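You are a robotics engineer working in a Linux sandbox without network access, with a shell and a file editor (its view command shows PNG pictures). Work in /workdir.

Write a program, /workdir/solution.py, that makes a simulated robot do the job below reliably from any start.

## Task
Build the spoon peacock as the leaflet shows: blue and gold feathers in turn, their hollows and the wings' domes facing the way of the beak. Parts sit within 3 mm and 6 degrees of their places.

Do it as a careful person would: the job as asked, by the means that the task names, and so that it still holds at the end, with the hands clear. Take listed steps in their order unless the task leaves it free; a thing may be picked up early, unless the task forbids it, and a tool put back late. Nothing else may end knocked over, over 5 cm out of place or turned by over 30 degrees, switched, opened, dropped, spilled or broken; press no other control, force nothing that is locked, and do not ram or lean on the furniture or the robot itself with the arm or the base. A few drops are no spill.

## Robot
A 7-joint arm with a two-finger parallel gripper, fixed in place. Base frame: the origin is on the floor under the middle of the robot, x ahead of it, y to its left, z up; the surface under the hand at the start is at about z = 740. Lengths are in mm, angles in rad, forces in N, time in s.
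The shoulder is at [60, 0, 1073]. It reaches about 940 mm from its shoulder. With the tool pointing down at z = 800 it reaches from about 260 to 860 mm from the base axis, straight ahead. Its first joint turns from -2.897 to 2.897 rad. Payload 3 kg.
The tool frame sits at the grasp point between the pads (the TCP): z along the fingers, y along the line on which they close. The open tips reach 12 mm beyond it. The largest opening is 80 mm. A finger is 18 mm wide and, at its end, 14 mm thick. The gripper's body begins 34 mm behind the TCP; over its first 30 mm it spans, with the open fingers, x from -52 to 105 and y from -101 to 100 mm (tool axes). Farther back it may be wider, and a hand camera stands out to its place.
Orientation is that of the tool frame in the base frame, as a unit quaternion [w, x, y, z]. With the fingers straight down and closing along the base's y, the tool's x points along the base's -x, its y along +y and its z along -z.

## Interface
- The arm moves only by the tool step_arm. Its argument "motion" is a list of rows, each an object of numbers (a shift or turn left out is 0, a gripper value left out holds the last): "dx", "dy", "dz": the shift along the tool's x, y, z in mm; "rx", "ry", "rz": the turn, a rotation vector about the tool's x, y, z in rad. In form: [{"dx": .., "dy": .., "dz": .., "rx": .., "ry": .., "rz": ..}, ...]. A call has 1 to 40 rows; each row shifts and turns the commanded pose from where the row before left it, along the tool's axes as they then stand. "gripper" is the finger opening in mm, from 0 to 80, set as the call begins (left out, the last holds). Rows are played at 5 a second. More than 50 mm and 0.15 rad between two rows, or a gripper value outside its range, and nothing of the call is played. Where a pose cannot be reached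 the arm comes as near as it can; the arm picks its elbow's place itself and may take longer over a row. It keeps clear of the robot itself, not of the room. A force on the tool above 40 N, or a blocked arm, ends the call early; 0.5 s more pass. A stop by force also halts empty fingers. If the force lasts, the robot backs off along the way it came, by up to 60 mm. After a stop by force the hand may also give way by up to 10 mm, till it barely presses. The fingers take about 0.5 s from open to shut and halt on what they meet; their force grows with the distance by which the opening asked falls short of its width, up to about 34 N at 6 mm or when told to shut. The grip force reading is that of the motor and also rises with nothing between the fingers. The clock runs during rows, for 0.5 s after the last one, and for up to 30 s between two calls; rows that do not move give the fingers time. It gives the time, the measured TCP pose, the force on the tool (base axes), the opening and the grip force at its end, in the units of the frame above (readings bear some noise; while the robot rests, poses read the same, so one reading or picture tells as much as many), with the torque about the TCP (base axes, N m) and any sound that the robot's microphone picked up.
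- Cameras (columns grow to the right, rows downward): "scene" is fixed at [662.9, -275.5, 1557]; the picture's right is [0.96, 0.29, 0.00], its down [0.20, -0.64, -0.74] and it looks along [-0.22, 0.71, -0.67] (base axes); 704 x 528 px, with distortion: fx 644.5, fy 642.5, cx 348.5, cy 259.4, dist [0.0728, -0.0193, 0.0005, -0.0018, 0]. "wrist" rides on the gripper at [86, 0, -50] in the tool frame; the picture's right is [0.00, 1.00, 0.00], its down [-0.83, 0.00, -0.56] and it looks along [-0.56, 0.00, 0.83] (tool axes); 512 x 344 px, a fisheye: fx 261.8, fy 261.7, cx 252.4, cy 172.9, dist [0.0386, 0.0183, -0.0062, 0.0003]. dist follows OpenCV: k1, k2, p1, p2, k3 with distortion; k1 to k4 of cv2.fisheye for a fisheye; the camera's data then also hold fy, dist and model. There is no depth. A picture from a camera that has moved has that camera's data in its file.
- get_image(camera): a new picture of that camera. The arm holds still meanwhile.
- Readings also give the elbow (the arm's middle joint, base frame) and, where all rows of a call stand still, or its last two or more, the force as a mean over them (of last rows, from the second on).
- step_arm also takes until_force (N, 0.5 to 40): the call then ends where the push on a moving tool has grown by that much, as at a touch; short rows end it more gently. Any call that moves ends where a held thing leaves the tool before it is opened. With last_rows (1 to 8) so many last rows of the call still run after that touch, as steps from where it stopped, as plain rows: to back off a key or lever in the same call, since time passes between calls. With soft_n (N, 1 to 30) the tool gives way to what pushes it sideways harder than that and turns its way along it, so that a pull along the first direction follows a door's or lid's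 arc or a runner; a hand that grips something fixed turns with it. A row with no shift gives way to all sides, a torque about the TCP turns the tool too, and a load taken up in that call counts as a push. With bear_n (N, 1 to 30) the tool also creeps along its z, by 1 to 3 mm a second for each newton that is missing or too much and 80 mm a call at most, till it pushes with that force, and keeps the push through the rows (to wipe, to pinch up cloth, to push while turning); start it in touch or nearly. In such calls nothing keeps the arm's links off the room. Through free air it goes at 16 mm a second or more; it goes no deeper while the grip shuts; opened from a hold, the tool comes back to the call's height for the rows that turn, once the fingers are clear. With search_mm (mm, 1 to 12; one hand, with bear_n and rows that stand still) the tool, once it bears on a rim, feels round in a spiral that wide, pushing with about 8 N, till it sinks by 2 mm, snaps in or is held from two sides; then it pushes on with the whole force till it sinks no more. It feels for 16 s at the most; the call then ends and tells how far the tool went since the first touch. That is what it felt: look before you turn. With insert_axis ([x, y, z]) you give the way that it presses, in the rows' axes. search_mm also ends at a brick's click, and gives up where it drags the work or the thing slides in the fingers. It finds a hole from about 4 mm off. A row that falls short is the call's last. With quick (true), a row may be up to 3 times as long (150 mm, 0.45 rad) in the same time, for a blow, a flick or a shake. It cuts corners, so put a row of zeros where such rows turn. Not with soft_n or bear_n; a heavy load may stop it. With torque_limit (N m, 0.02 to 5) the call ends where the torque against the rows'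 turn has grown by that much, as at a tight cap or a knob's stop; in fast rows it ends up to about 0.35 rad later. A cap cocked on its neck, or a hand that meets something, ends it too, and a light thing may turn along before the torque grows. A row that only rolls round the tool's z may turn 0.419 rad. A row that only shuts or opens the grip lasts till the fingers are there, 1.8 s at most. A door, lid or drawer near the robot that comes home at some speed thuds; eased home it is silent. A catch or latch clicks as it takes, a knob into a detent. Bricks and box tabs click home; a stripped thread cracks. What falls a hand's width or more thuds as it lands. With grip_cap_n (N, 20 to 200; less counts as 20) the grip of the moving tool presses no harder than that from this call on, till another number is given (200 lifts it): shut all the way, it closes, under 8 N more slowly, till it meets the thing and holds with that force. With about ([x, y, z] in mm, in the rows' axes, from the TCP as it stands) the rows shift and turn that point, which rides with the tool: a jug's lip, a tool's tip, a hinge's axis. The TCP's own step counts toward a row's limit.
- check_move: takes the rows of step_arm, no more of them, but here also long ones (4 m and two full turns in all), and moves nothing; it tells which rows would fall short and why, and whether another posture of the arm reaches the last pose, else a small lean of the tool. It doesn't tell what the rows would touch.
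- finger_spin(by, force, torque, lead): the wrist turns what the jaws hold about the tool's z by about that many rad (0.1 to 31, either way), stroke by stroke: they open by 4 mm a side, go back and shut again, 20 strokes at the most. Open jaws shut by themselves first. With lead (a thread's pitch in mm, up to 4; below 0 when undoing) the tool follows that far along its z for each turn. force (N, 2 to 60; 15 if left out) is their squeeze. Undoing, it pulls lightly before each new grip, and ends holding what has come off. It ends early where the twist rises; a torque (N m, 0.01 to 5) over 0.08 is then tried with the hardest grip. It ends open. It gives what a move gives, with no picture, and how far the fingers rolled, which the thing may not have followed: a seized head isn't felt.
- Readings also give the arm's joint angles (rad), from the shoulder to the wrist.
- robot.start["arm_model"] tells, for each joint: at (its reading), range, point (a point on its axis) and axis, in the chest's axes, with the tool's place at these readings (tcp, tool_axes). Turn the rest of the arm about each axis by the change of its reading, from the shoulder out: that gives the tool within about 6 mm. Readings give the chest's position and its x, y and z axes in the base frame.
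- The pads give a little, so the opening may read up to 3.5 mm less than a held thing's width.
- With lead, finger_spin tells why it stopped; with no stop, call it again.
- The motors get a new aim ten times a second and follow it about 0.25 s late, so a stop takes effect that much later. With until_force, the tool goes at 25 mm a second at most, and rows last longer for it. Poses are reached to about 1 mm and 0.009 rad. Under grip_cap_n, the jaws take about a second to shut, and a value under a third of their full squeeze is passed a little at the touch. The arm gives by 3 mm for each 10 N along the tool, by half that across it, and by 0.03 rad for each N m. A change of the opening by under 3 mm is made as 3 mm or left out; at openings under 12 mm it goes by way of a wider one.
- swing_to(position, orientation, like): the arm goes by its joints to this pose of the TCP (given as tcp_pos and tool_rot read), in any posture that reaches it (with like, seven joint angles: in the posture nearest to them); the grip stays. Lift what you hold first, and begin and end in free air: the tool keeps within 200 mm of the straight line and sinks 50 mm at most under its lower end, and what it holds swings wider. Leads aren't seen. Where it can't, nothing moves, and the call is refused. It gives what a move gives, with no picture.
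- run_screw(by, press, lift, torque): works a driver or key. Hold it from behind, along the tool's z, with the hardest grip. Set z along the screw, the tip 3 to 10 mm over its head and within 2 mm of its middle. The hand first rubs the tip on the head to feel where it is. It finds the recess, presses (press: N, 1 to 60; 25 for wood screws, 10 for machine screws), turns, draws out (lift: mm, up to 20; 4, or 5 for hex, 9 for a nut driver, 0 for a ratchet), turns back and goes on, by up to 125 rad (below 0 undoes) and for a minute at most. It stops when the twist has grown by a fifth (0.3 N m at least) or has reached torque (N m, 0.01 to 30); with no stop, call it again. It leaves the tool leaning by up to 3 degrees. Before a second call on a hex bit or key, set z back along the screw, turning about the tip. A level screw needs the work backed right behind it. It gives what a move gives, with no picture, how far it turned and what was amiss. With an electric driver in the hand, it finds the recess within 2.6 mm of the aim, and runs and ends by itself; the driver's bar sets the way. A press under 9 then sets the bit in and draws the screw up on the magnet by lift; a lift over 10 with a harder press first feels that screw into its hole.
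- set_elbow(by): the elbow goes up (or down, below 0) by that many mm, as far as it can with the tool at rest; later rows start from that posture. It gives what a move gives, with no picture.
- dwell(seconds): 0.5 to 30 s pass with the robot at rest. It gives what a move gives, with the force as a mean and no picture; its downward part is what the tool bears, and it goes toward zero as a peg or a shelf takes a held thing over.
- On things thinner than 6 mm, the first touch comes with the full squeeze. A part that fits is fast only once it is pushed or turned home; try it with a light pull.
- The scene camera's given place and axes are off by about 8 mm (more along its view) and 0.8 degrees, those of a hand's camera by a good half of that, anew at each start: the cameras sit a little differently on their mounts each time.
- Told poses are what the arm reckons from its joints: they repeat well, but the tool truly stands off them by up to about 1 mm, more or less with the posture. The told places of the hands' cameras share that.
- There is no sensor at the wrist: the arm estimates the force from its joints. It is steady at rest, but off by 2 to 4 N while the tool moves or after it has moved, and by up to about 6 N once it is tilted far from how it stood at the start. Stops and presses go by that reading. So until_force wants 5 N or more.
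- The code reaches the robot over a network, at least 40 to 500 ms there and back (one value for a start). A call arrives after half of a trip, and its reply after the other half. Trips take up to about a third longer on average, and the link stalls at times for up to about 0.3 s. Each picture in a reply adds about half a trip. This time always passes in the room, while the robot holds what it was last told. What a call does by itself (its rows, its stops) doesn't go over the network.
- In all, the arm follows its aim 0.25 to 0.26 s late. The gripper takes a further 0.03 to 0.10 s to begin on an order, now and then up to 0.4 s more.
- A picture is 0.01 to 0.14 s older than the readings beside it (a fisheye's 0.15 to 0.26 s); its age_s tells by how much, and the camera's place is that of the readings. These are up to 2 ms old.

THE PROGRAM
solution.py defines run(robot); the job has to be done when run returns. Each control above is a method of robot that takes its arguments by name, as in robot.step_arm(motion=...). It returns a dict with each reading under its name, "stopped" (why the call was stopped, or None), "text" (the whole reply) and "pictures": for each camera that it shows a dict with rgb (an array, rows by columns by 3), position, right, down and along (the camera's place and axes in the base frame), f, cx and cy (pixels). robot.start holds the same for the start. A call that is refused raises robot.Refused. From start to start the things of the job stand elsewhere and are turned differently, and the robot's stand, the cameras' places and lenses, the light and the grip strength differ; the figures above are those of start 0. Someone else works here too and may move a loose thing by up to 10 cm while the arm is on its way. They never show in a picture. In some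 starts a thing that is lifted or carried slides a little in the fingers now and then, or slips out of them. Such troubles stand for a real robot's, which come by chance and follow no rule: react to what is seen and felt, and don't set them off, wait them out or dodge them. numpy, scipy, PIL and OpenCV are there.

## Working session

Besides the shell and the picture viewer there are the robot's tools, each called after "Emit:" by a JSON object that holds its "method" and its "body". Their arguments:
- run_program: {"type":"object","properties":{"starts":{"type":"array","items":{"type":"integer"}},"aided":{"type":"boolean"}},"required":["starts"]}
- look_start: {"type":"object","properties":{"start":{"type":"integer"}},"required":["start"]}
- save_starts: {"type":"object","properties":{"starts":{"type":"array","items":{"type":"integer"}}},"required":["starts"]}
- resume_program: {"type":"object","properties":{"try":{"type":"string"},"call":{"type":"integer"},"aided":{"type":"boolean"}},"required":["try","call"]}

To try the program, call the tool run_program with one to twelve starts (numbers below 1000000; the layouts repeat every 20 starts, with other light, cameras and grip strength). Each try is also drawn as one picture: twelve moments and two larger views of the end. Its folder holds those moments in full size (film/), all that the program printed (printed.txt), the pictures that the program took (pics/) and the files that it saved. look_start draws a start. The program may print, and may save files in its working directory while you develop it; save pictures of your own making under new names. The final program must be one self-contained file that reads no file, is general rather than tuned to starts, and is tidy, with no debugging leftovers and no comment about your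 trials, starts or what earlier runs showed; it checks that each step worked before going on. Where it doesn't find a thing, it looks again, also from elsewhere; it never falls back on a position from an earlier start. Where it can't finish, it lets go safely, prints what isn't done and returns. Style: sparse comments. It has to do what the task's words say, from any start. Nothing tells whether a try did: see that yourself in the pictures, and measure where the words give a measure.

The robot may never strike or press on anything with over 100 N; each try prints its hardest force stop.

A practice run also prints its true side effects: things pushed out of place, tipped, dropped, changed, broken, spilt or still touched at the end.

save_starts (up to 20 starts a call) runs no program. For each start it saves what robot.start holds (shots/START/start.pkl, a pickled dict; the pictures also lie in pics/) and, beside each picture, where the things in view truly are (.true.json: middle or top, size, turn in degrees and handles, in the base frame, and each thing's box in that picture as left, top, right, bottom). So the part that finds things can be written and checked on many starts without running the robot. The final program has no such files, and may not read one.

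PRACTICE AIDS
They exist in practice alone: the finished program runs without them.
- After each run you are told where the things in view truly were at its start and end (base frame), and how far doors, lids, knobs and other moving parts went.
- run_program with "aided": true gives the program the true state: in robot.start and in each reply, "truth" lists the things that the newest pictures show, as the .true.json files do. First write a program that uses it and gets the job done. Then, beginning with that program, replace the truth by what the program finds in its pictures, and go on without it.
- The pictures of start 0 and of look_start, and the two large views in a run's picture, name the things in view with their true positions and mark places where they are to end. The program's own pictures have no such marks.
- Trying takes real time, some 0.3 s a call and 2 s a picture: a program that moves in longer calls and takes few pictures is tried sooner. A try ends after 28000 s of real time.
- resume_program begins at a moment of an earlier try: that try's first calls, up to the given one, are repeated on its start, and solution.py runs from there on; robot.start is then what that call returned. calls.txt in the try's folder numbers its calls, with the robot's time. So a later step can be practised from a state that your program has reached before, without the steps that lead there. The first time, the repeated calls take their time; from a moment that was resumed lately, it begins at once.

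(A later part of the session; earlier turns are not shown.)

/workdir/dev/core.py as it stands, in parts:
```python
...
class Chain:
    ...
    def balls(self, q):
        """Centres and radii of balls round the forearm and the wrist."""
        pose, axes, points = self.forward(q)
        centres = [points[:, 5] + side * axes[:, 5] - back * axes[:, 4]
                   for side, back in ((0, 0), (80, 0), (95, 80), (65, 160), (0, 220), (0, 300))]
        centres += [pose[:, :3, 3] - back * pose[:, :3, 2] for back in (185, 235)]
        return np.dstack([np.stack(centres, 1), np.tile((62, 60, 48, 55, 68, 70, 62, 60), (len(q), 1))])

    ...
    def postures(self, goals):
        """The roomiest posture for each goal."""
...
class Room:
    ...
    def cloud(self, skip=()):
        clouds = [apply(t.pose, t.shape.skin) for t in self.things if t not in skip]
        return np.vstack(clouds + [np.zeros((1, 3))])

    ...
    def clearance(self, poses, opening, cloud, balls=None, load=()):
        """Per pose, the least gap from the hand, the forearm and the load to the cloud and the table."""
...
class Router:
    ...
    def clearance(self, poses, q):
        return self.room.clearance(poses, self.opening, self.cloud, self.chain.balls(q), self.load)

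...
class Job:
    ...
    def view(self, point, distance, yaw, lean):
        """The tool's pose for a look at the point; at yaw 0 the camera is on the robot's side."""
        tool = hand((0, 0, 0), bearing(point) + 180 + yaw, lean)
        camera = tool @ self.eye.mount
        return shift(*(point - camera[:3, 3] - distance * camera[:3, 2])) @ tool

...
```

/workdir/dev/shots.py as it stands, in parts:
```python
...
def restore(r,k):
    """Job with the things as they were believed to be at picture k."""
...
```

Emit:
{"method": "run_program", "body": {"starts": [40,41,42,43,44,45,46,47,48,49,50,52], "aided": true}}

```text
start 40: the program ran to its end; ended at 1169 s after 619 calls; force stops 1, the hardest at 44 N; side effects: none; picture: runs/026_start40/film.png
truly, at the start (base frame, mm): peacock plinth middle [395.0, 388.0, 780.0], turned -53.0 degrees; tail fan middle [695.0, 269.0, 803.0], turned -45.0 degrees; blue feather middle [201.0, 720.0, 812.0], turned -41.0 degrees; gold feather middle [167.0, 643.0, 812.0], turned -41.0 degrees; blue feather middle [239.0, 687.0, 812.0], turned -41.0 degrees; gold feather middle [205.0, 610.0, 812.0], turned -41.0 degrees; blue feather middle [276.0, 654.0, 812.0], turned -41.0 degrees; gold feather middle [243.0, 577.0, 812.0], turned -41.0 degrees; blue feather middle [314.0, 621.0, 812.0], turned -41.0 degrees; leg tube middle [631.0, 242.0, 777.0], turned -45.0 degrees; leg tube middle [666.0, 206.0, 777.0], turned -45.0 degrees; peacock body middle [604.0, 334.0, 795.0], turned -45.0 degrees; wing middle [507.0, 253.0, 785.0], turned -45.0 degrees; wing middle [546.0, 214.0, 785.0], turned -45.0 degrees; peacock neck middle [812.0, 304.0, 747.0], turned 104.0 degrees; crest middle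 [584.0, 181.0, 769.0], turned -45.0 degrees
truly, at the end (base frame, mm): peacock plinth middle [380.0, 405.0, 780.0], turned -51.0 degrees; tail fan middle [409.0, 429.0, 821.0], turned -51.0 degrees; blue feather middle [358.0, 496.0, 866.0], turned -51.0 degrees; gold feather middle [372.0, 479.0, 889.0], turned -51.0 degrees; blue feather middle [465.0, 365.0, 864.0], turned -51.0 degrees; gold feather middle [451.0, 381.0, 888.0], turned -51.0 degrees; blue feather middle [390.0, 458.0, 904.0], turned -51.0 degrees; gold feather middle [414.0, 432.0, 910.0], turned -51.0 degrees; blue feather middle [434.0, 403.0, 904.0], turned -51.0 degrees; leg tube middle [359.0, 405.0, 785.0], turned -51.0 degrees; leg tube middle [375.0, 386.0, 785.0], turned -53.0 degrees; peacock body middle [367.0, 395.0, 837.0], turned -51.0 degrees; wing middle [341.0, 436.0, 881.0], turned -53.0 degrees; wing middle [401.0, 361.0, 880.0], turned -48.0 degrees; peacock neck middle [337.0, 371.0, 904.0], turned -51.0 degrees; crest middle [339.0, 373.0, 969.0], turned -51.0 degrees
the neck seems to have slid in the fingers
the crest seems to have slid in the fingers
The peacock is built.
seated 15 real 1134 pictures 210

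start 41: the program ran to its end; ended at 464 s after 219 calls; force stops 0; side effects: none; picture: runs/026_start41/film.png
truly, at the start (base frame, mm): peacock plinth middle [571.0, -95.0, 780.0], turned 28.0 degrees; tail fan middle [598.0, -374.0, 803.0], turned -88.0 degrees; blue feather middle [498.0, 217.0, 812.0], turned -60.0 degrees; gold feather middle [441.0, 155.0, 812.0], turned -60.0 degrees; blue feather middle [523.0, 174.0, 812.0], turned -60.0 degrees; gold feather middle [466.0, 112.0, 812.0], turned -60.0 degrees; blue feather middle [548.0, 131.0, 812.0], turned -60.0 degrees; gold feather middle [492.0, 69.0, 812.0], turned -60.0 degrees; blue feather middle [573.0, 87.0, 812.0], turned -60.0 degrees; leg tube middle [533.0, -351.0, 777.0], turned -88.0 degrees; leg tube middle [534.0, -401.0, 777.0], turned -88.0 degrees; peacock body middle [575.0, -264.0, 795.0], turned -88.0 degrees; wing middle [449.0, -258.0, 785.0], turned -88.0 degrees; wing middle [451.0, -313.0, 785.0], turned -88.0 degrees; peacock neck middle [361.0, -124.0, 747.0], turned 123.0 degrees; crest middle [457.0, -363.0, 769.0], turned -88.0 degrees
truly, at the end (base frame, mm): peacock plinth middle [571.0, -95.0, 780.0], turned 28.0 degrees; tail fan middle [598.0, -374.0, 803.0], turned -88.0 degrees; blue feather middle [498.0, 217.0, 812.0], turned -60.0 degrees; gold feather middle [441.0, 155.0, 812.0], turned -60.0 degrees; blue feather middle [523.0, 174.0, 812.0], turned -60.0 degrees; gold feather middle [466.0, 112.0, 812.0], turned -60.0 degrees; blue feather middle [548.0, 131.0, 812.0], turned -60.0 degrees; gold feather middle [492.0, 69.0, 812.0], turned -60.0 degrees; blue feather middle [573.0, 87.0, 812.0], turned -60.0 degrees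; leg tube middle [533.0, -351.0, 777.0], turned -88.0 degrees; leg tube middle [534.0, -401.0, 777.0], turned -88.0 degrees; peacock body middle [575.0, -264.0, 795.0], turned -88.0 degrees; wing middle [449.0, -258.0, 785.0], turned -88.0 degrees; wing middle [451.0, -313.0, 785.0], turned -88.0 degrees; peacock neck middle [361.0, -124.0, 747.0], turned 123.0 degrees; crest middle [457.0, -363.0, 769.0], turned -88.0 degrees
the neck was not found
Not in place: fan, gold feather, gold feather, gold feather, blue feather, blue feather, blue feather, blue feather, tube, tube, body, wing, wing, neck, crest
seated 0 real 433 pictures 105

start 42: the program ran to its end; ended at 696 s after 260 calls; force stops 0; side effects: none; picture: runs/026_start42/film.png
truly, at the start (base frame, mm): peacock plinth middle [586.0, 64.0, 780.0], turned -98.0 degrees; tail fan middle [568.0, -289.0, 803.0], turned -104.0 degrees; blue feather middle [661.0, 331.0, 812.0], turned -105.0 degrees; gold feather middle [577.0, 327.0, 812.0], turned -105.0 degrees; blue feather middle [648.0, 283.0, 812.0], turned -105.0 degrees; gold feather middle [564.0, 279.0, 812.0], turned -105.0 degrees; blue feather middle [636.0, 235.0, 812.0], turned -105.0 degrees; gold feather middle [552.0, 231.0, 812.0], turned -105.0 degrees; blue feather middle [623.0, 186.0, 812.0], turned -105.0 degrees; leg tube middle [511.0, -248.0, 777.0], turned -104.0 degrees; leg tube middle [499.0, -297.0, 777.0], turned -104.0 degrees; peacock body middle [576.0, -177.0, 795.0], turned -104.0 degrees; wing middle [457.0, -136.0, 785.0], turned -104.0 degrees; wing middle [443.0, -190.0, 785.0], turned -104.0 degrees; peacock neck middle [353.0, 14.0, 747.0], turned -83.0 degrees; crest middle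 [435.0, -239.0, 769.0], turned -104.0 degrees
truly, at the end (base frame, mm): peacock plinth middle [586.0, 64.0, 780.0], turned -98.0 degrees; tail fan middle [568.0, -289.0, 803.0], turned -104.0 degrees; blue feather middle [661.0, 331.0, 812.0], turned -105.0 degrees; gold feather middle [577.0, 327.0, 812.0], turned -105.0 degrees; blue feather middle [648.0, 283.0, 812.0], turned -105.0 degrees; gold feather middle [564.0, 279.0, 812.0], turned -105.0 degrees; blue feather middle [636.0, 235.0, 812.0], turned -105.0 degrees; gold feather middle [552.0, 231.0, 812.0], turned -105.0 degrees; blue feather middle [623.0, 186.0, 812.0], turned -105.0 degrees; leg tube middle [511.0, -248.0, 777.0], turned -104.0 degrees; leg tube middle [499.0, -297.0, 777.0], turned -104.0 degrees; peacock body middle [576.0, -177.0, 795.0], turned -104.0 degrees; wing middle [457.0, -136.0, 785.0], turned -104.0 degrees; wing middle [443.0, -190.0, 785.0], turned -104.0 degrees; peacock neck middle [353.0, 14.0, 747.0], turned -83.0 degrees; crest middle [435.0, -239.0, 769.0], turned -104.0 degrees
the neck was not found
there is no room for the peacock
Not in place: fan, gold feather, gold feather, gold feather, blue feather, blue feather, blue feather, blue feather, tube, tube, body, wing, wing, neck, crest
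seated 0 real 596 pictures 122

start 43: the program ran to its end; ended at 643 s after 346 calls; force stops 1, the hardest at 40 N; side effects: none; picture: runs/026_start43/film.png
truly, at the start (base frame, mm): peacock plinth middle [539.0, 323.0, 780.0], turned 156.0 degrees; tail fan middle [776.0, 90.0, 803.0], turned -48.0 degrees; blue feather middle [416.0, 631.0, 812.0], turned -72.0 degrees; gold feather middle [348.0, 582.0, 812.0], turned -72.0 degrees; blue feather middle [431.0, 583.0, 812.0], turned -72.0 degrees; gold feather middle [363.0, 535.0, 812.0], turned -72.0 degrees; blue feather middle [447.0, 535.0, 812.0], turned -72.0 degrees; gold feather middle [378.0, 487.0, 812.0], turned -72.0 degrees; blue feather middle [462.0, 488.0, 812.0], turned -72.0 degrees; leg tube middle [711.0, 64.0, 777.0], turned -48.0 degrees; leg tube middle [744.0, 27.0, 777.0], turned -48.0 degrees; peacock body middle [687.0, 158.0, 795.0], turned -48.0 degrees; wing middle [587.0, 81.0, 785.0], turned -48.0 degrees; wing middle [624.0, 40.0, 785.0], turned -48.0 degrees; peacock neck middle [699.0, 308.0, 747.0], turned 174.0 degrees; crest middle [662.0, 6.0, 769.0], turned -48.0 degrees
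truly, at the end (base frame, mm): peacock plinth middle [540.0, 323.0, 780.0], turned -67.0 degrees; tail fan middle [576.0, 337.0, 821.0], turned -67.0 degrees; blue feather middle [545.0, 416.0, 865.0], turned -67.0 degrees; gold feather middle [554.0, 396.0, 889.0], turned -67.0 degrees; blue feather middle [610.0, 260.0, 865.0], turned -68.0 degrees; gold feather middle [603.0, 280.0, 888.0], turned -68.0 degrees; blue feather middle [565.0, 371.0, 904.0], turned -67.0 degrees; gold feather middle [580.0, 338.0, 910.0], turned -67.0 degrees; blue feather middle [592.0, 306.0, 904.0], turned -67.0 degrees; leg tube middle [521.0, 328.0, 785.0], turned -67.0 degrees; leg tube middle [530.0, 305.0, 785.0], turned -68.0 degrees; peacock body middle [687.0, 158.0, 795.0], turned -48.0 degrees; wing middle [587.0, 81.0, 785.0], turned -48.0 degrees; wing middle [624.0, 40.0, 785.0], turned -48.0 degrees; peacock neck middle [710.0, 110.0, 767.0], turned 152.0 degrees; crest middle [661.0, 6.0, 769.0], turned -48.0 degrees
no grip suits the body
Not in place: body, wing, wing, neck, crest
seated 10 real 615 pictures 117

start 44: the program ran to its end; ended at 835 s after 498 calls; force stops 0; side effects: none; picture: runs/026_start44/film.png
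truly, at the start (base frame, mm): peacock plinth middle [421.0, 546.0, 780.0], turned 17.0 degrees; tail fan middle [678.0, 270.0, 803.0], turned -51.0 degrees; blue feather middle [158.0, 559.0, 812.0], turned -32.0 degrees; gold feather middle [137.0, 478.0, 812.0], turned -32.0 degrees; blue feather middle [201.0, 533.0, 812.0], turned -32.0 degrees; gold feather middle [180.0, 452.0, 812.0], turned -32.0 degrees; blue feather middle [243.0, 507.0, 812.0], turned -32.0 degrees; gold feather middle [223.0, 426.0, 812.0], turned -32.0 degrees; blue feather middle [286.0, 481.0, 812.0], turned -32.0 degrees; leg tube middle [612.0, 248.0, 777.0], turned -51.0 degrees; leg tube middle [643.0, 209.0, 777.0], turned -51.0 degrees; peacock body middle [593.0, 342.0, 795.0], turned -51.0 degrees; wing middle [489.0, 271.0, 785.0], turned -51.0 degrees; wing middle [524.0, 228.0, 785.0], turned -51.0 degrees; peacock neck middle [336.0, 366.0, 747.0], turned -173.0 degrees; crest middle [559.0, 193.0, 769.0], turned -51.0 degrees
truly, at the end (base frame, mm): peacock plinth middle [422.0, 548.0, 780.0], turned -45.0 degrees; tail fan middle [449.0, 575.0, 821.0], turned -45.0 degrees; blue feather middle [392.0, 637.0, 865.0], turned -45.0 degrees; gold feather middle [407.0, 621.0, 888.0], turned -45.0 degrees; blue feather middle [510.0, 516.0, 865.0], turned -46.0 degrees; gold feather middle [495.0, 531.0, 888.0], turned -46.0 degrees; blue feather middle [426.0, 601.0, 904.0], turned -45.0 degrees; gold feather middle [453.0, 578.0, 910.0], turned -45.0 degrees; blue feather middle [476.0, 552.0, 904.0], turned -46.0 degrees; leg tube middle [402.0, 545.0, 785.0], turned -46.0 degrees; leg tube middle [419.0, 528.0, 785.0], turned -45.0 degrees; peacock body middle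 [410.0, 536.0, 837.0], turned -45.0 degrees; wing middle [381.0, 574.0, 880.0], turned -48.0 degrees; wing middle [448.0, 506.0, 880.0], turned -43.0 degrees; peacock neck middle [383.0, 509.0, 904.0], turned -45.0 degrees; crest middle [385.0, 510.0, 969.0], turned -45.0 degrees
The peacock is built.
seated 15 real 844 pictures 172

start 45: the program ran to its end; ended at 1015 s after 609 calls; force stops 0; side effects: none; picture: runs/026_start45/film.png
truly, at the start (base frame, mm): peacock plinth middle [583.0, -132.0, 780.0], turned 140.0 degrees; tail fan middle [587.0, -429.0, 803.0], turned -69.0 degrees; blue feather middle [517.0, 216.0, 812.0], turned -65.0 degrees; gold feather middle [455.0, 160.0, 812.0], turned -65.0 degrees; blue feather middle [538.0, 171.0, 812.0], turned -65.0 degrees; gold feather middle [476.0, 115.0, 812.0], turned -65.0 degrees; blue feather middle [559.0, 126.0, 812.0], turned -65.0 degrees; gold feather middle [497.0, 69.0, 812.0], turned -65.0 degrees; blue feather middle [580.0, 80.0, 812.0], turned -65.0 degrees; leg tube middle [518.0, -429.0, 777.0], turned -69.0 degrees; leg tube middle [535.0, -475.0, 777.0], turned -69.0 degrees; peacock body middle [529.0, -333.0, 795.0], turned -69.0 degrees; wing middle [409.0, -368.0, 785.0], turned -69.0 degrees; wing middle [428.0, -420.0, 785.0], turned -69.0 degrees; peacock neck middle [410.0, -222.0, 747.0], turned -60.0 degrees; crest middle [450.0, -465.0, 769.0], turned -69.0 degrees
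truly, at the end (base frame, mm): peacock plinth middle [584.0, -132.0, 780.0], turned -111.0 degrees; tail fan middle [620.0, -146.0, 821.0], turned -111.0 degrees; blue feather middle [653.0, -68.0, 865.0], turned -111.0 degrees; gold feather middle [646.0, -88.0, 888.0], turned -111.0 degrees; blue feather middle [591.0, -225.0, 865.0], turned -111.0 degrees; gold feather middle [599.0, -205.0, 889.0], turned -111.0 degrees; blue feather middle [635.0, -114.0, 904.0], turned -111.0 degrees; gold feather middle [625.0, -148.0, 910.0], turned -111.0 degrees; blue feather middle [610.0, -179.0, 904.0], turned -111.0 degrees; leg tube middle [565.0, -138.0, 785.0], turned -111.0 degrees; peacock body middle [569.0, -126.0, 837.0], turned -111.0 degrees; wing middle [592.0, -84.0, 881.0], turned -113.0 degrees; wing middle [557.0, -173.0, 880.0], turned -109.0 degrees; peacock neck middle [533.0, -113.0, 904.0], turned -111.0 degrees; crest middle [537.0, -115.0, 969.0], turned -111.0 degrees
the tube did not go in
the neck did not go in
the crest seems to have slid in the fingers
The peacock is built.
seated 15 real 1024 pictures 206

start 46: the program ran to its end; ended at 2443 s after 1115 calls; force stops 0; side effects: peacock neck on the floor; picture: runs/026_start46/film.png
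truly, at the start (base frame, mm): peacock plinth middle [507.0, 480.0, 780.0], turned 86.0 degrees; tail fan middle [728.0, 308.0, 803.0], turned -22.0 degrees; blue feather middle [195.0, 538.0, 812.0], turned -39.0 degrees; gold feather middle [164.0, 460.0, 812.0], turned -39.0 degrees; blue feather middle [234.0, 506.0, 812.0], turned -39.0 degrees; gold feather middle [203.0, 428.0, 812.0], turned -39.0 degrees; blue feather middle [273.0, 475.0, 812.0], turned -39.0 degrees; gold feather middle [242.0, 397.0, 812.0], turned -39.0 degrees; blue feather middle [312.0, 443.0, 812.0], turned -39.0 degrees; leg tube middle [680.0, 257.0, 777.0], turned -22.0 degrees; leg tube middle [727.0, 239.0, 777.0], turned -22.0 degrees; peacock body middle [618.0, 330.0, 795.0], turned -22.0 degrees; wing middle [562.0, 218.0, 785.0], turned -22.0 degrees; wing middle [614.0, 197.0, 785.0], turned -22.0 degrees; peacock neck middle [388.0, 144.0, 747.0], turned 47.0 degrees; crest middle [662.0, 183.0, 769.0], turned -22.0 degrees
truly, at the end (base frame, mm): peacock plinth middle [507.0, 480.0, 780.0], turned -55.0 degrees; tail fan middle [538.0, 502.0, 821.0], turned -55.0 degrees; blue feather middle [492.0, 573.0, 865.0], turned -55.0 degrees; gold feather middle [505.0, 555.0, 889.0], turned -55.0 degrees; blue feather middle [589.0, 434.0, 865.0], turned -55.0 degrees; gold feather middle [577.0, 452.0, 888.0], turned -55.0 degrees; blue feather middle [520.0, 532.0, 904.0], turned -55.0 degrees; gold feather middle [540.0, 506.0, 910.0], turned -55.0 degrees; blue feather middle [560.0, 474.0, 904.0], turned -55.0 degrees; leg tube middle [501.0, 461.0, 785.0], turned -57.0 degrees; peacock body middle [494.0, 471.0, 837.0], turned -55.0 degrees; wing middle [472.0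, 513.0, 880.0], turned -55.0 degrees; wing middle [527.0, 435.0, 880.0], turned -54.0 degrees; crest middle [662.0, 184.0, 769.0], turned -21.0 degrees
the blue feather seems to have slid in the fingers
the wing did not go in
the neck slipped out of the fingers
the neck was not found
the block is not where it was
the arm does not get to its goal
Not in place: neck, crest
seated 13 real 1868 pictures 376

start 47: the program ran to its end; ended at 411 s after 198 calls; force stops 0; side effects: none; picture: runs/026_start47/film.png
truly, at the start (base frame, mm): peacock plinth middle [604.0, 356.0, 780.0], turned -69.0 degrees; tail fan middle [885.0, 270.0, 803.0], turned -28.0 degrees; blue feather middle [380.0, 667.0, 812.0], turned -36.0 degrees; gold feather middle [353.0, 588.0, 812.0], turned -36.0 degrees; blue feather middle [420.0, 638.0, 812.0], turned -36.0 degrees; gold feather middle [394.0, 559.0, 812.0], turned -36.0 degrees; blue feather middle [461.0, 609.0, 812.0], turned -36.0 degrees; gold feather middle [434.0, 529.0, 812.0], turned -36.0 degrees; blue feather middle [501.0, 580.0, 812.0], turned -36.0 degrees; leg tube middle [833.0, 225.0, 777.0], turned -28.0 degrees; leg tube middle [877.0, 201.0, 777.0], turned -28.0 degrees; peacock body middle [779.0, 304.0, 795.0], turned -28.0 degrees; wing middle [711.0, 198.0, 785.0], turned -28.0 degrees; wing middle [760.0, 172.0, 785.0], turned -28.0 degrees; peacock neck middle [594.0, 186.0, 747.0], turned -129.0 degrees; crest middle [806.0, 153.0, 769.0], turned -28.0 degrees
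truly, at the end (base frame, mm): peacock plinth middle [565.0, 357.0, 780.0], turned -66.0 degrees; tail fan middle [600.0, 373.0, 821.0], turned -66.0 degrees; blue feather middle [380.0, 667.0, 812.0], turned -36.0 degrees; gold feather middle [576.0, 432.0, 888.0], turned -66.0 degrees; blue feather middle [420.0, 638.0, 812.0], turned -36.0 degrees; gold feather middle [627.0, 317.0, 889.0], turned -66.0 degrees; blue feather middle [461.0, 609.0, 812.0], turned -36.0 degrees; gold feather middle [603.0, 377.0, 910.0], turned -66.0 degrees; blue feather middle [538.0, 633.0, 751.0], turned -34.0 degrees; leg tube middle [833.0, 224.0, 777.0], turned -28.0 degrees; leg tube middle [877.0, 201.0, 777.0], turned -28.0 degrees; peacock body middle [779.0, 304.0, 795.0], turned -28.0 degrees; wing middle [711.0, 198.0, 785.0], turned -28.0 degrees; wing middle [760.0, 172.0, 785.0], turned -28.0 degrees; peacock neck middle [594.0, 186.0, 747.0], turned -129.0 degrees; crest middle [807.0, 154.0, 769.0], turned -28.0 degrees
the blue feather slipped out of the fingers
the blue feather lies out of the hand's reach
Not in place: blue feather, blue feather, blue feather, blue feather, tube, tube, body, wing, wing, neck, crest
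seated 4 real 575 pictures 71

start 48: the program ran to its end; ended at 971 s after 516 calls; force stops 0; side effects: none; picture: runs/026_start48/film.png
truly, at the start (base frame, mm): peacock plinth middle [598.0, 406.0, 780.0], turned -108.0 degrees; tail fan middle [810.0, 235.0, 803.0], turned -53.0 degrees; blue feather middle [397.0, 607.0, 812.0], turned -73.0 degrees; gold feather middle [327.0, 560.0, 812.0], turned -73.0 degrees; blue feather middle [411.0, 559.0, 812.0], turned -73.0 degrees; gold feather middle [342.0, 512.0, 812.0], turned -73.0 degrees; blue feather middle [426.0, 512.0, 812.0], turned -73.0 degrees; gold feather middle [357.0, 464.0, 812.0], turned -73.0 degrees; blue feather middle [440.0, 464.0, 812.0], turned -73.0 degrees; leg tube middle [743.0, 215.0, 777.0], turned -53.0 degrees; leg tube middle [773.0, 176.0, 777.0], turned -53.0 degrees; peacock body middle [728.0, 310.0, 795.0], turned -53.0 degrees; wing middle [622.0, 243.0, 785.0], turned -53.0 degrees; wing middle [655.0, 199.0, 785.0], turned -53.0 degrees; peacock neck middle [533.0, 100.0, 747.0], turned -72.0 degrees; crest middle [689.0, 162.0, 769.0], turned -53.0 degrees
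truly, at the end (base frame, mm): peacock plinth middle [599.0, 427.0, 780.0], turned -46.0 degrees; tail fan middle [627.0, 453.0, 821.0], turned -46.0 degrees; blue feather middle [570.0, 515.0, 866.0], turned -46.0 degrees; gold feather middle [586.0, 499.0, 889.0], turned -46.0 degrees; blue feather middle [688.0, 393.0, 864.0], turned -46.0 degrees; gold feather middle [673.0, 408.0, 888.0], turned -46.0 degrees; blue feather middle [606.0, 479.0, 904.0], turned -46.0 degrees; gold feather middle [632.0, 456.0, 910.0], turned -46.0 degrees; blue feather middle [654.0, 429.0, 903.0], turned -46.0 degrees; leg tube middle [579.0, 425.0, 785.0], turned -46.0 degrees; leg tube middle [596.0, 407.0, 785.0], turned -45.0 degrees; peacock body middle [587.0, 415.0, 837.0], turned -46.0 degrees; wing middle [558.0, 453.0, 880.0], turned -48.0 degrees; wing middle [624.0, 385.0, 880.0], turned -44.0 degrees; peacock neck middle [560.0, 389.0, 904.0], turned -46.0 degrees; crest middle [562.0, 391.0, 969.0], turned -46.0 degrees
The peacock is built.
seated 15 real 980 pictures 170

start 49: the program ran to its end; ended at 505 s after 257 calls; force stops 0; side effects: none; picture: runs/026_start49/film.png
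truly, at the start (base frame, mm): peacock plinth middle [625.0, 107.0, 780.0], turned -109.0 degrees; tail fan middle [562.0, -430.0, 803.0], turned -98.0 degrees; blue feather middle [402.0, 163.0, 812.0], turned -53.0 degrees; gold feather middle [353.0, 95.0, 812.0], turned -53.0 degrees; blue feather middle [432.0, 123.0, 812.0], turned -53.0 degrees; gold feather middle [383.0, 55.0, 812.0], turned -53.0 degrees; blue feather middle [462.0, 83.0, 812.0], turned -53.0 degrees; gold feather middle [413.0, 15.0, 812.0], turned -53.0 degrees; blue feather middle [492.0, 43.0, 812.0], turned -53.0 degrees; leg tube middle [501.0, -396.0, 777.0], turned -98.0 degrees; leg tube middle [494.0, -446.0, 777.0], turned -98.0 degrees; peacock body middle [557.0, -318.0, 795.0], turned -98.0 degrees; wing middle [434.0, -291.0, 785.0], turned -98.0 degrees; wing middle [426.0, -346.0, 785.0], turned -98.0 degrees; peacock neck middle [339.0, -436.0, 747.0], turned -145.0 degrees; crest middle [424.0, -396.0, 769.0], turned -98.0 degrees
truly, at the end (base frame, mm): peacock plinth middle [615.0, 168.0, 780.0], turned -109.0 degrees; tail fan middle [651.0, 156.0, 821.0], turned -109.0 degrees; blue feather middle [402.0, 163.0, 812.0], turned -53.0 degrees; gold feather middle [633.0, 96.0, 889.0], turned -109.0 degrees; blue feather middle [432.0, 123.0, 812.0], turned -53.0 degrees; gold feather middle [674.0, 215.0, 888.0], turned -109.0 degrees; blue feather middle [642.0, 123.0, 904.0], turned -109.0 degrees; gold feather middle [656.0, 155.0, 910.0], turned -109.0 degrees; blue feather middle [664.0, 189.0, 904.0], turned -109.0 degrees; leg tube middle [500.0, -396.0, 777.0], turned -98.0 degrees; leg tube middle [493.0, -446.0, 777.0], turned -98.0 degrees; peacock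 body middle [556.0, -318.0, 795.0], turned -98.0 degrees; wing middle [434.0, -291.0, 785.0], turned -98.0 degrees; wing middle [426.0, -345.0, 785.0], turned -98.0 degrees; peacock neck middle [524.0, -193.0, 747.0], turned -33.0 degrees; crest middle [424.0, -396.0, 769.0], turned -98.0 degrees
the plinth is not where it was
no grip suits the blue feather
Not in place: blue feather, blue feather, tube, tube, body, wing, wing, neck, crest
seated 6 real 565 pictures 90

start 50: the program ran to its end; ended at 889 s after 564 calls; force stops 0; side effects: none; picture: runs/026_start50/film.png
truly, at the start (base frame, mm): peacock plinth middle [307.0, 387.0, 780.0], turned -109.0 degrees; tail fan middle [538.0, 209.0, 803.0], turned -46.0 degrees; blue feather middle [217.0, 711.0, 812.0], turned -52.0 degrees; gold feather middle [170.0, 642.0, 812.0], turned -52.0 degrees; blue feather middle [248.0, 672.0, 812.0], turned -52.0 degrees; gold feather middle [201.0, 603.0, 812.0], turned -52.0 degrees; blue feather middle [279.0, 633.0, 812.0], turned -52.0 degrees; gold feather middle [232.0, 563.0, 812.0], turned -52.0 degrees; blue feather middle [310.0, 593.0, 812.0], turned -52.0 degrees; leg tube middle [474.0, 181.0, 777.0], turned -46.0 degrees; leg tube middle [509.0, 145.0, 777.0], turned -46.0 degrees; peacock body middle [447.0, 273.0, 795.0], turned -46.0 degrees; wing middle [350.0, 193.0, 785.0], turned -46.0 degrees; wing middle [389.0, 153.0, 785.0], turned -46.0 degrees; peacock neck middle [716.0, 202.0, 747.0], turned 154.0 degrees; crest middle [427.0, 121.0, 769.0], turned -46.0 degrees
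truly, at the end (base frame, mm): peacock plinth middle [351.0, 431.0, 780.0], turned -47.0 degrees; tail fan middle [379.0, 457.0, 821.0], turned -48.0 degrees; blue feather middle [324.0, 522.0, 865.0], turned -48.0 degrees; gold feather middle [339.0, 506.0, 888.0], turned -48.0 degrees; blue feather middle [438.0, 396.0, 865.0], turned -49.0 degrees; gold feather middle [424.0, 413.0, 888.0], turned -48.0 degrees; blue feather middle [359.0, 486.0, 904.0], turned -48.0 degrees; gold feather middle [383.0, 461.0, 910.0], turned -48.0 degrees; blue feather middle [405.0, 433.0, 904.0], turned -48.0 degrees; leg tube middle [331.0, 430.0, 785.0], turned -47.0 degrees; leg tube middle [348.0, 412.0, 785.0], turned -48.0 degrees; peacock body middle [339.0, 420.0, 837.0], turned -47.0 degrees; wing middle [312.0, 460.0, 881.0], turned -51.0 degrees; wing middle [375.0, 389.0, 880.0], turned -45.0 degrees; peacock neck middle [311.0, 395.0, 904.0], turned -47.0 degrees; crest middle [313.0, 396.0, 969.0], turned -47.0 degrees
the wing did not go in
the neck slipped out of the fingers
The peacock is built.
seated 15 real 918 pictures 182

start 52: the program ran to its end; ended at 169 s after 60 calls; force stops 0; side effects: none; picture: runs/026_start52/film.png
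truly, at the start (base frame, mm): peacock plinth middle [415.0, -124.0, 780.0], turned -59.0 degrees; tail fan middle [528.0, -427.0, 803.0], turned -80.0 degrees; blue feather middle [596.0, 206.0, 812.0], turned -96.0 degrees; gold feather middle [514.0, 189.0, 812.0], turned -96.0 degrees; blue feather middle [591.0, 156.0, 812.0], turned -96.0 degrees; gold feather middle [509.0, 140.0, 812.0], turned -96.0 degrees; blue feather middle [586.0, 106.0, 812.0], turned -96.0 degrees; gold feather middle [504.0, 90.0, 812.0], turned -96.0 degrees; blue feather middle [580.0, 56.0, 812.0], turned -96.0 degrees; leg tube middle [459.0, -413.0, 777.0], turned -80.0 degrees; leg tube middle [468.0, -463.0, 777.0], turned -80.0 degrees; peacock body middle [489.0, -322.0, 795.0], turned -80.0 degrees; wing middle [364.0, -334.0, 785.0], turned -80.0 degrees; wing middle [373.0, -388.0, 785.0], turned -80.0 degrees; peacock neck middle [547.0, -187.0, 747.0], turned 44.0 degrees; crest middle [387.0, -437.0, 769.0], turned -80.0 degrees
truly, at the end (base frame, mm): peacock plinth middle [433.0, -59.0, 780.0], turned -60.0 degrees; tail fan middle [528.0, -427.0, 803.0], turned -80.0 degrees; blue feather middle [596.0, 206.0, 812.0], turned -96.0 degrees; gold feather middle [514.0, 189.0, 812.0], turned -96.0 degrees; blue feather middle [591.0, 156.0, 812.0], turned -96.0 degrees; gold feather middle [509.0, 140.0, 812.0], turned -96.0 degrees; blue feather middle [586.0, 106.0, 812.0], turned -96.0 degrees; gold feather middle [504.0, 90.0, 812.0], turned -96.0 degrees; blue feather middle [580.0, 56.0, 812.0], turned -96.0 degrees; leg tube middle [459.0, -413.0, 777.0], turned -80.0 degrees; leg tube middle [468.0, -463.0, 777.0], turned -80.0 degrees; peacock body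 middle [489.0, -322.0, 795.0], turned -80.0 degrees; wing middle [364.0, -334.0, 785.0], turned -80.0 degrees; wing middle [373.0, -388.0, 785.0], turned -80.0 degrees; peacock neck middle [547.0, -187.0, 747.0], turned 44.0 degrees; crest middle [387.0, -437.0, 769.0], turned -80.0 degrees
the plinth is not where it was
no clear way was found
Not in place: fan, gold feather, gold feather, gold feather, blue feather, blue feather, blue feather, blue feather, tube, tube, body, wing, wing, neck, crest
seated 0 real 256 pictures 28
```

```bash
cd /workdir; cp -r src /tmp/src_026; cat dev/lg.py; for n in 41 42; do echo == $n; grep -v "fit \[" runs/026_start$n/log.txt | cut -c1-190 | head -24; done
```

```text
import sys,re,glob
# lg.py run t0 t1 [regex to keep]
L=open(glob.glob(f'/workdir/runs/{sys.argv[1]}*')[0]+'/log.txt').read().split('\n'); t0,t1=float(sys.argv[2]),float(sys.argv[3])
keep=sys.argv[4] if len(sys.argv)>4 else r'TROUBLE|  at |  ! |truth|take |open |grip |NOT F|fit_held|drag|lay |press|survey'
last=''
for l in L:
    m=re.match(r'\s*([\d.]+) c(\d+) (.*)',l)
    if not m or not t0<=float(m[1])<=t1 or not re.search(keep,l): continue
    s=re.sub(r'\s+',' ',m[3]).replace('[ ','[').replace(' ]',']'); s=re.sub(r'-0\.(?=[ \]])','0',s); s=re.sub(r'\.(?=[ \]])','',s)
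    s=re.sub(r'stopped in row (\d+): the force on the tool changed.*got \[\]',r'force row \1',s); s=re.sub(r' q \[.*?\]','',s)
    if s!=last: print(round(float(m[1])),s[:190])
    last=s
== 41
   0.0 c0 survey
  21.5 c15 calibrate
  52.2 c31 find neck 
  56.5 c33    lying 15 [ 331.  -121.1  744. ] 0.0 [0. 0. 1.] truth [-198.5   73.     7.8] off [ 361. -112.  696.] tilt 88 vs 0.0
  61.6 c35    lying 16 [252.4  16.9 739.3] 0.0 [0. 0. 1.] truth [-198.5   73.     7.8] off [ 361. -112.  696.] tilt 88 vs 0.0
  67.2 c37    lying 17 [ 869.  -264.2  739.3] 0.0 [0. 0. 1.] truth [-198.5   73.     7.8] off [ 361. -112.  696.] tilt 88 vs 0.0
  77.9 c41    lying 18 [856.9 121.4 739.3] 0.21 [-1.  -0.1  0. ] truth [-198.5   73.     7.8] off [  0.1 188.6 467.7] tilt 88 vs 87.5
  86.0 c45    lying 20 [892.  472.3 739.3] 0.0 [0. 0. 1.] truth [-198.5   73.     7.8] off [ 361. -112.  696.] tilt 88 vs 0.0
  90.7 c47    lying 22 [184.3 201.4 739.3] 0.0 [0. 0. 1.] truth [-198.5   73.     7.8] off [ 361. -112.  696.] tilt 88 vs 0.0
  90.7 c47 survey
 113.2 c62 find neck 
 124.6 c64    lying 30 [ 331.  -121.1  744. ] 0.0 [0. 0. 1.] truth [-198.4   73.2    7.3] off [ 361. -112.  696.] tilt 88 vs 0.0
 135.5 c68    lying 31 [ 841.9 -278.7  739.3] 0.28 [ 1.  -0.3  0. ] truth [-198.4   73.2    7.3] off [ 13.4 117.5 408.4] tilt 88 vs 87.8
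 142.4 c70    lying 33 [252.4 -16.6 739.3] 0.0 [0. 0. 1.] truth [-198.4   73.2    7.3] off [ 361. -112.  696.] tilt 88 vs 0.0
 145.0 c72    lying 34 [185.2 188.7 739.3] 0.0 [0. 0. 1.] truth [-198.4   73.2    7.3] off [ 361. -112.  696.] tilt 88 vs 0.0
 149.7 c74    lying 35 [878.5 107.5 739.3] 0.0 [0. 0. 1.] truth [-198.4   73.2    7.3] off [ 361. -112.  696.] tilt 88 vs 0.0
 163.5 c80    lying 36 [ 786.5 -282.4  739.3] 0.25 [-1.  -0.1  0. ] truth [-198.4   73.2    7.3] off [ -52.1  340.3 -242.6] tilt 88 vs 87.5
 163.5 c80 survey
 188.4 c95 find neck 
 198.4 c97    lying 46 [ 331.  -121.1  744. ] 0.0 [0. 0. 1.] truth [-198.1   73.6    7.4] off [ 361. -112.  696.] tilt 88 vs 0.0
 209.0 c101    lying 47 [ 839.4 -278.7  739.3] 0.26 [ 1.  -0.1  0. ] truth [-198.1   73.6    7.4] off [ -9.6  65.4 419.8] tilt 88 vs 87.5
 215.6 c103    lying 49 [249.9 -24.1 739.3] 0.0 [0. 0. 1.] truth [-198.1   73.6    7.4] off [ 361. -112.  696.] tilt 88 vs 0.0
 218.3 c105    lying 50 [189.4 188.3 739.3] 0.0 [0. 0. 1.] truth [-198.1   73.6    7.4] off [ 361. -112.  696.] tilt 88 vs 0.0
 223.2 c107    lying 51 [881.  107.5 739.3] 0.0 [0. 0. 1.] truth [-198.1   73.6    7.4] off [ 361. -112.  696.] tilt 88 vs 0.0
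== 42
   0.0 c0 survey
  25.4 c15 calibrate
  64.8 c31 find neck 
  69.5 c33    lying 15 [378.1  -0.9 744. ] 0.0 [0. 0. 1.] truth [  83.2 -222.9    8.1] off [353.  26. 696.] tilt 88 vs 0.0
  81.1 c37    lying 16 [ 891.1 -207.2  739.3] 0.38 [ 0.9 -0.4  0. ] truth [  83.2 -222.9    8.1] off [ 48.1 170.  472.7] tilt 88 vs 88.2
  89.7 c39    lying 18 [917.4 185.4 739.3] 0.0 [0. 0. 1.] truth [  83.2 -222.9    8.1] off [353.  26. 696.] tilt 88 vs 0.0
 103.2 c45    lying 19 [ 805.1 -214.6  739.3] 0.49 [-1.  -0.1  0. ] truth [  83.2 -222.9    8.1] off [ -63.6  445.1 -182.1] tilt 88 vs 87.5
 110.8 c47    lying 22 [ 184.7 -165.7  739.3] 0.0 [0. 0. 1.] truth [  83.2 -222.9    8.1] off [353.  26. 696.] tilt 88 vs 0.0
 125.6 c53    lying 23 [823.6 207.9 739.3] 0.31 [ 1.  -0.1  0. ] truth [  83.2 -222.9    8.1] off [  59.9  409.7 -261.6] tilt 88 vs 87.5
 125.6 c53 survey
 157.6 c68 find neck 
 169.0 c70    lying 33 [378.1  -0.9 744. ] 0.0 [0. 0. 1.] truth [  82.8 -223.     7.3] off [353.  26. 696.] tilt 88 vs 0.0
 188.8 c78    lying 34 [ 123.1 -645.9  744. ] 0.0 [0. 0. 1.] truth [  82.8 -223.     7.3] off [353.  26. 696.] tilt 88 vs 0.0
 205.2 c82    lying 37 [ 888.9 -203.4  739.3] 0.31 [ 1.  -0.1  0. ] truth [  82.8 -223.     7.3] off [ -16.2 -250.7 -459.8] tilt 88 vs 87.5
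 209.9 c84    lying 39 [ 938.6 -194.7  739.3] 0.0 [0. 0. 1.] truth [  82.8 -223.     7.3] off [353.  26. 696.] tilt 88 vs 0.0
 217.1 c87    lying 40 [234.4  59.6 739.3] 0.0 [0. 0. 1.] truth [  82.8 -223.     7.3] off [353.  26. 696.] tilt 88 vs 0.0
 223.6 c89    lying 41 [ 928.1 -481.7  739.3] 0.0 [0. 0. 1.] truth [  82.8 -223.     7.3] off [353.  26. 696.] tilt 88 vs 0.0
 237.3 c95    lying 42 [ 558.  -179.7  759.3] 0.56 [ 1.  -0.1  0. ] truth [  82.8 -223.     7.3] off [ -61.2 -298.7  132.4] tilt 88 vs 87.5
 245.8 c97    lying 45 [935.  162.4 739.3] 0.0 [0. 0. 1.] truth [  82.8 -223.     7.3] off [353.  26. 696.] tilt 88 vs 0.0
 245.8 c97 survey
 274.0 c112 find neck 
 285.0 c114    lying 53 [378.1  -0.9 744. ] 0.0 [0. 0. 1.] truth [  81.9 -223.1    7.5] off [353.  26. 696.] tilt 88 vs 0.0
 304.0 c122    lying 54 [ 250.6 -645.9  744. ] 0.0 [0. 0. 1.] truth [  81.9 -223.1    7.5] off [353.  26. 696.] tilt 88 vs 0.0
 321.4 c126    lying 57 [891.1 195.4 739.3] 0.33 [ 1.  -0.1  0. ] truth [  81.9 -223.1    7.5] off [ -44.8 -172.6  454.5] tilt 88 vs 87.5
```

View /workdir/runs/026_start44/film.png

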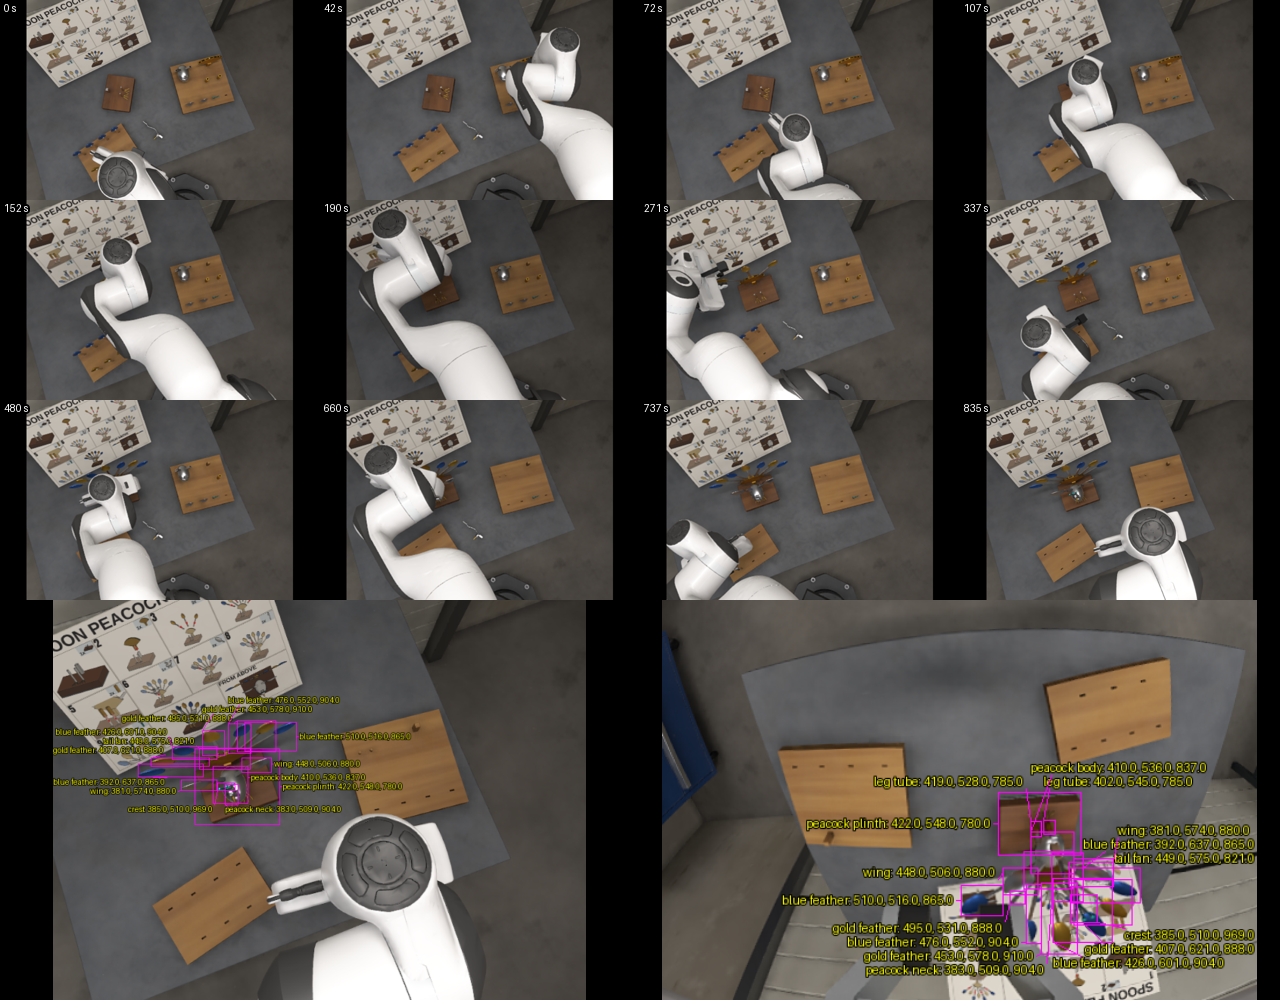

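```bash
cd /workdir/dev; cat shots.py; cat > t47.py <<'E'
from shots import *
j=restore('026_start41',15)
j=j[0] if isinstance(j,tuple) else j
spot=np.array([331,-121,740.])
for yaw,lean in ((0,-30),(65,-5),(-65,-5),(100,0),(-100,0),(40,-30),(-40,-30),(65,-25),(-65,-25)):
    poses=np.array([j.view(spot,200+m,yaw,lean+b) for m in (0,80) for b in (-15,0,15,30)])
    q,room=j.arm.chain.postures(poses)
    gap=j.room.clearance(poses,80,j.room.cloud(),j.arm.chain.balls(q))
    print(yaw,lean,room.round(2),gap.round(),np.minimum(q-j.arm.chain.low,j.arm.chain.high-q).argmin(1))
E
python t47.py
```

```text
from fake import *
import glob
class Run:
    def __init__(s,n):
        d=glob.glob(f'/workdir/runs/{n}*')[0]; f=open(d+'/shots.pkl','rb'); s.start=pickle.load(f); s.shots=[]
        while True:
            try: s.shots.append(pickle.load(f))
            except EOFError: break
        s.room,s.arm,s.eye=setup(s.start)
    def pic(s,k):
        p=s.shots[k]; P=Picture(p['data'],p['tool'],p['opening']); P.n=k; return P
    def scene(s,k):
        p=s.shots[k]; s.arm.reading=p['read']; s.eye.mount=p['mount']; s.room.things[:]=[]
        for n,P,held in p['things']:
            t=Thing(n,S[n.split()[-1]],None,P)
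            if held: t.rest_on(s.arm); s.held=t
            s.room.things.append(t)
    def get(s,n,at=None):
        at=s.arm.pose[:3,3] if at is None else at
        return min([t for t in s.room.things if n in t.name],key=lambda t:np.linalg.norm(apply(t.pose,t.shape.corners.mean(0))-at))
def crop(eye,p,things,centre,half=45,k=4,gain=1.3):
    im=draw(eye,p,things,k,gain); u,v=(p.project(apply(inv(p.tool@eye.mount),centre))*k).astype(int)
    im=cv2.copyMakeBorder(im,*[half*k*2]*4,cv2.BORDER_CONSTANT); u+=half*k*2; v+=half*k*2
    return im[v-half*k:v+half*k,u-half*k:u+half*k]
def comp(r,k,n=3):
    d=dict(r.shots[k]['data']); d['rgb']=np.max([r.shots[k+i]['data']['rgb'] for i in range(n)],axis=0); return Picture(d,r.shots[k]['tool'],r.shots[k]['opening'])
def restore(r,k):
    """Job with the things as they were believed to be at picture k."""
    rb=R(); rb.start=r.start; j=Job(rb); p=r.shots[k]; j.arm.reading=p['read']; j.arm.aim=j.arm.pose; j.eye.mount=p['mount']; j.eye.doubt=0
    pool=[j.block,j.rack,j.plinth,j.leaflet]+list(j.parts)
    for n,P,held in p['things']:
        t=next(t for t in pool if t.name==n); pool.remove(t); t.parent=None; t.local=P; j.room.things.append(t)
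        if held: t.rest_on(j.arm); j.arm.held=t
    for t in j.parts:
        if t.parent is None and t.place is not None and t in j.room.things:
            for pl in [q.seat for q in j.parts if q.kind==t.kind]+j.slots+[t.place]:
                if np.linalg.norm((pl.pose-t.pose)[:3,3])<5 and pl.pose[:3,0]@t.pose[:3,0]>0: t.place=pl; t.rest_on(pl.owner); t.rest=t.local; break
    return jTraceback (most recent call last):
  File "/workdir/dev/t47.py", line 2, in <module>
    j=restore('026_start41',15)
  File "/workdir/dev/shots.py", line 29, in restore
    rb=R(); rb.start=r.start; j=Job(rb); p=r.shots[k]; j.arm.reading=p['read']; j.arm.aim=j.arm.pose; j.eye.mount=p['mount']; j.eye.doubt=0
                     ^^^^^^^
AttributeError: 'str' object has no attribute 'start'
```

```bash
cd /workdir; for n in 43 49 52; do echo == $n; grep -n "TROUBLE" runs/026_start$n/log.txt | cut -c1-220 | awk '!s[$4$5$6$7$8$9]++' | head -8; done; python dev/lg.py 026_start52 0 200 '.' | cut -c1-170 | tail -32
```

```text
== 43
238: 636.6 c345 TROUBLE Trouble no grip suits the body ['advance'] [505.2 234.9 850.3]
== 49
30: 180.2 c74 TROUBLE Moved the plinth is not where it was ['advance', 'insert', 'refit'] [660.5  94.1 893.8]
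156: 489.1 c256 TROUBLE Trouble no grip suits the blue feather ['advance'] [ 620.6   99.8 1007.3]
== 52
9:  89.1 c38 TROUBLE Moved the plinth is not where it was ['set_plinth', 'take2', 'take', 'refit'] [ 400.2 -132.3  854.1]
16: 135.3 c59 TROUBLE NoWay no clear way was found ['set_plinth', 'take2', 'take', 'reach'] [ 528.4 -156.2  855.8]
0 survey
24 calibrate
56 find neck 
70  lying 14 [543.8 -158.3 744] 0.79 [-1 -0.2 0] truth [122.4 81.9 7.5] off [1.7 0.1 -1.1] tilt 88 vs 87.8
70  [555.8 -237.4 743.9 -87.3 43.6 77.7] truth [122.4 81.9 7.5] off [1.7 0.1 -1.1] tilt 88 vs 87.8
70 set_plinth
70 take plinth 
89  fit [17] plinth 0.13 [1.1 -0.1 0 0 0 -0.3]
89 TROUBLE Moved the plinth is not where it was ['set_plinth', 'take2', 'take', 'refit'] [400.2 -132.3 854.1]
89 survey
116 find neck 
135  lying 25 [531.4 -172.4 747.4] 0.81 [-1 -0.1 0] truth [168.2 36.2 7] off [1 -1.1 -0.8] tilt 88 vs 87.6
135  [554.6 -238.2 744.2 -85.7 48.9 82] truth [168.2 36.2 7] off [1 -1.1 -0.8] tilt 88 vs 87.6
135 set_plinth
135 take plinth 
135 TROUBLE NoWay no clear way was found ['set_plinth', 'take2', 'take', 'reach'] [528.4 -156.2 855.8]
135 set_plinth
135 take plinth 
135 TROUBLE NoWay no clear way was found ['set_plinth', 'take2', 'take', 'reach'] [528.4 -156.2 855.8]
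135 set_plinth
135 take plinth 
135 TROUBLE NoWay no clear way was found ['set_plinth', 'take2', 'take', 'reach'] [528.4 -156.2 855.8]
135 set_plinth
135 take plinth 
135 TROUBLE NoWay no clear way was found ['set_plinth', 'take2', 'take', 'reach'] [528.4 -156.2 855.8]
135 set_plinth
135 take plinth 
135 TROUBLE NoWay no clear way was found ['set_plinth', 'take2', 'take', 'reach'] [528.4 -156.2 855.8]
```

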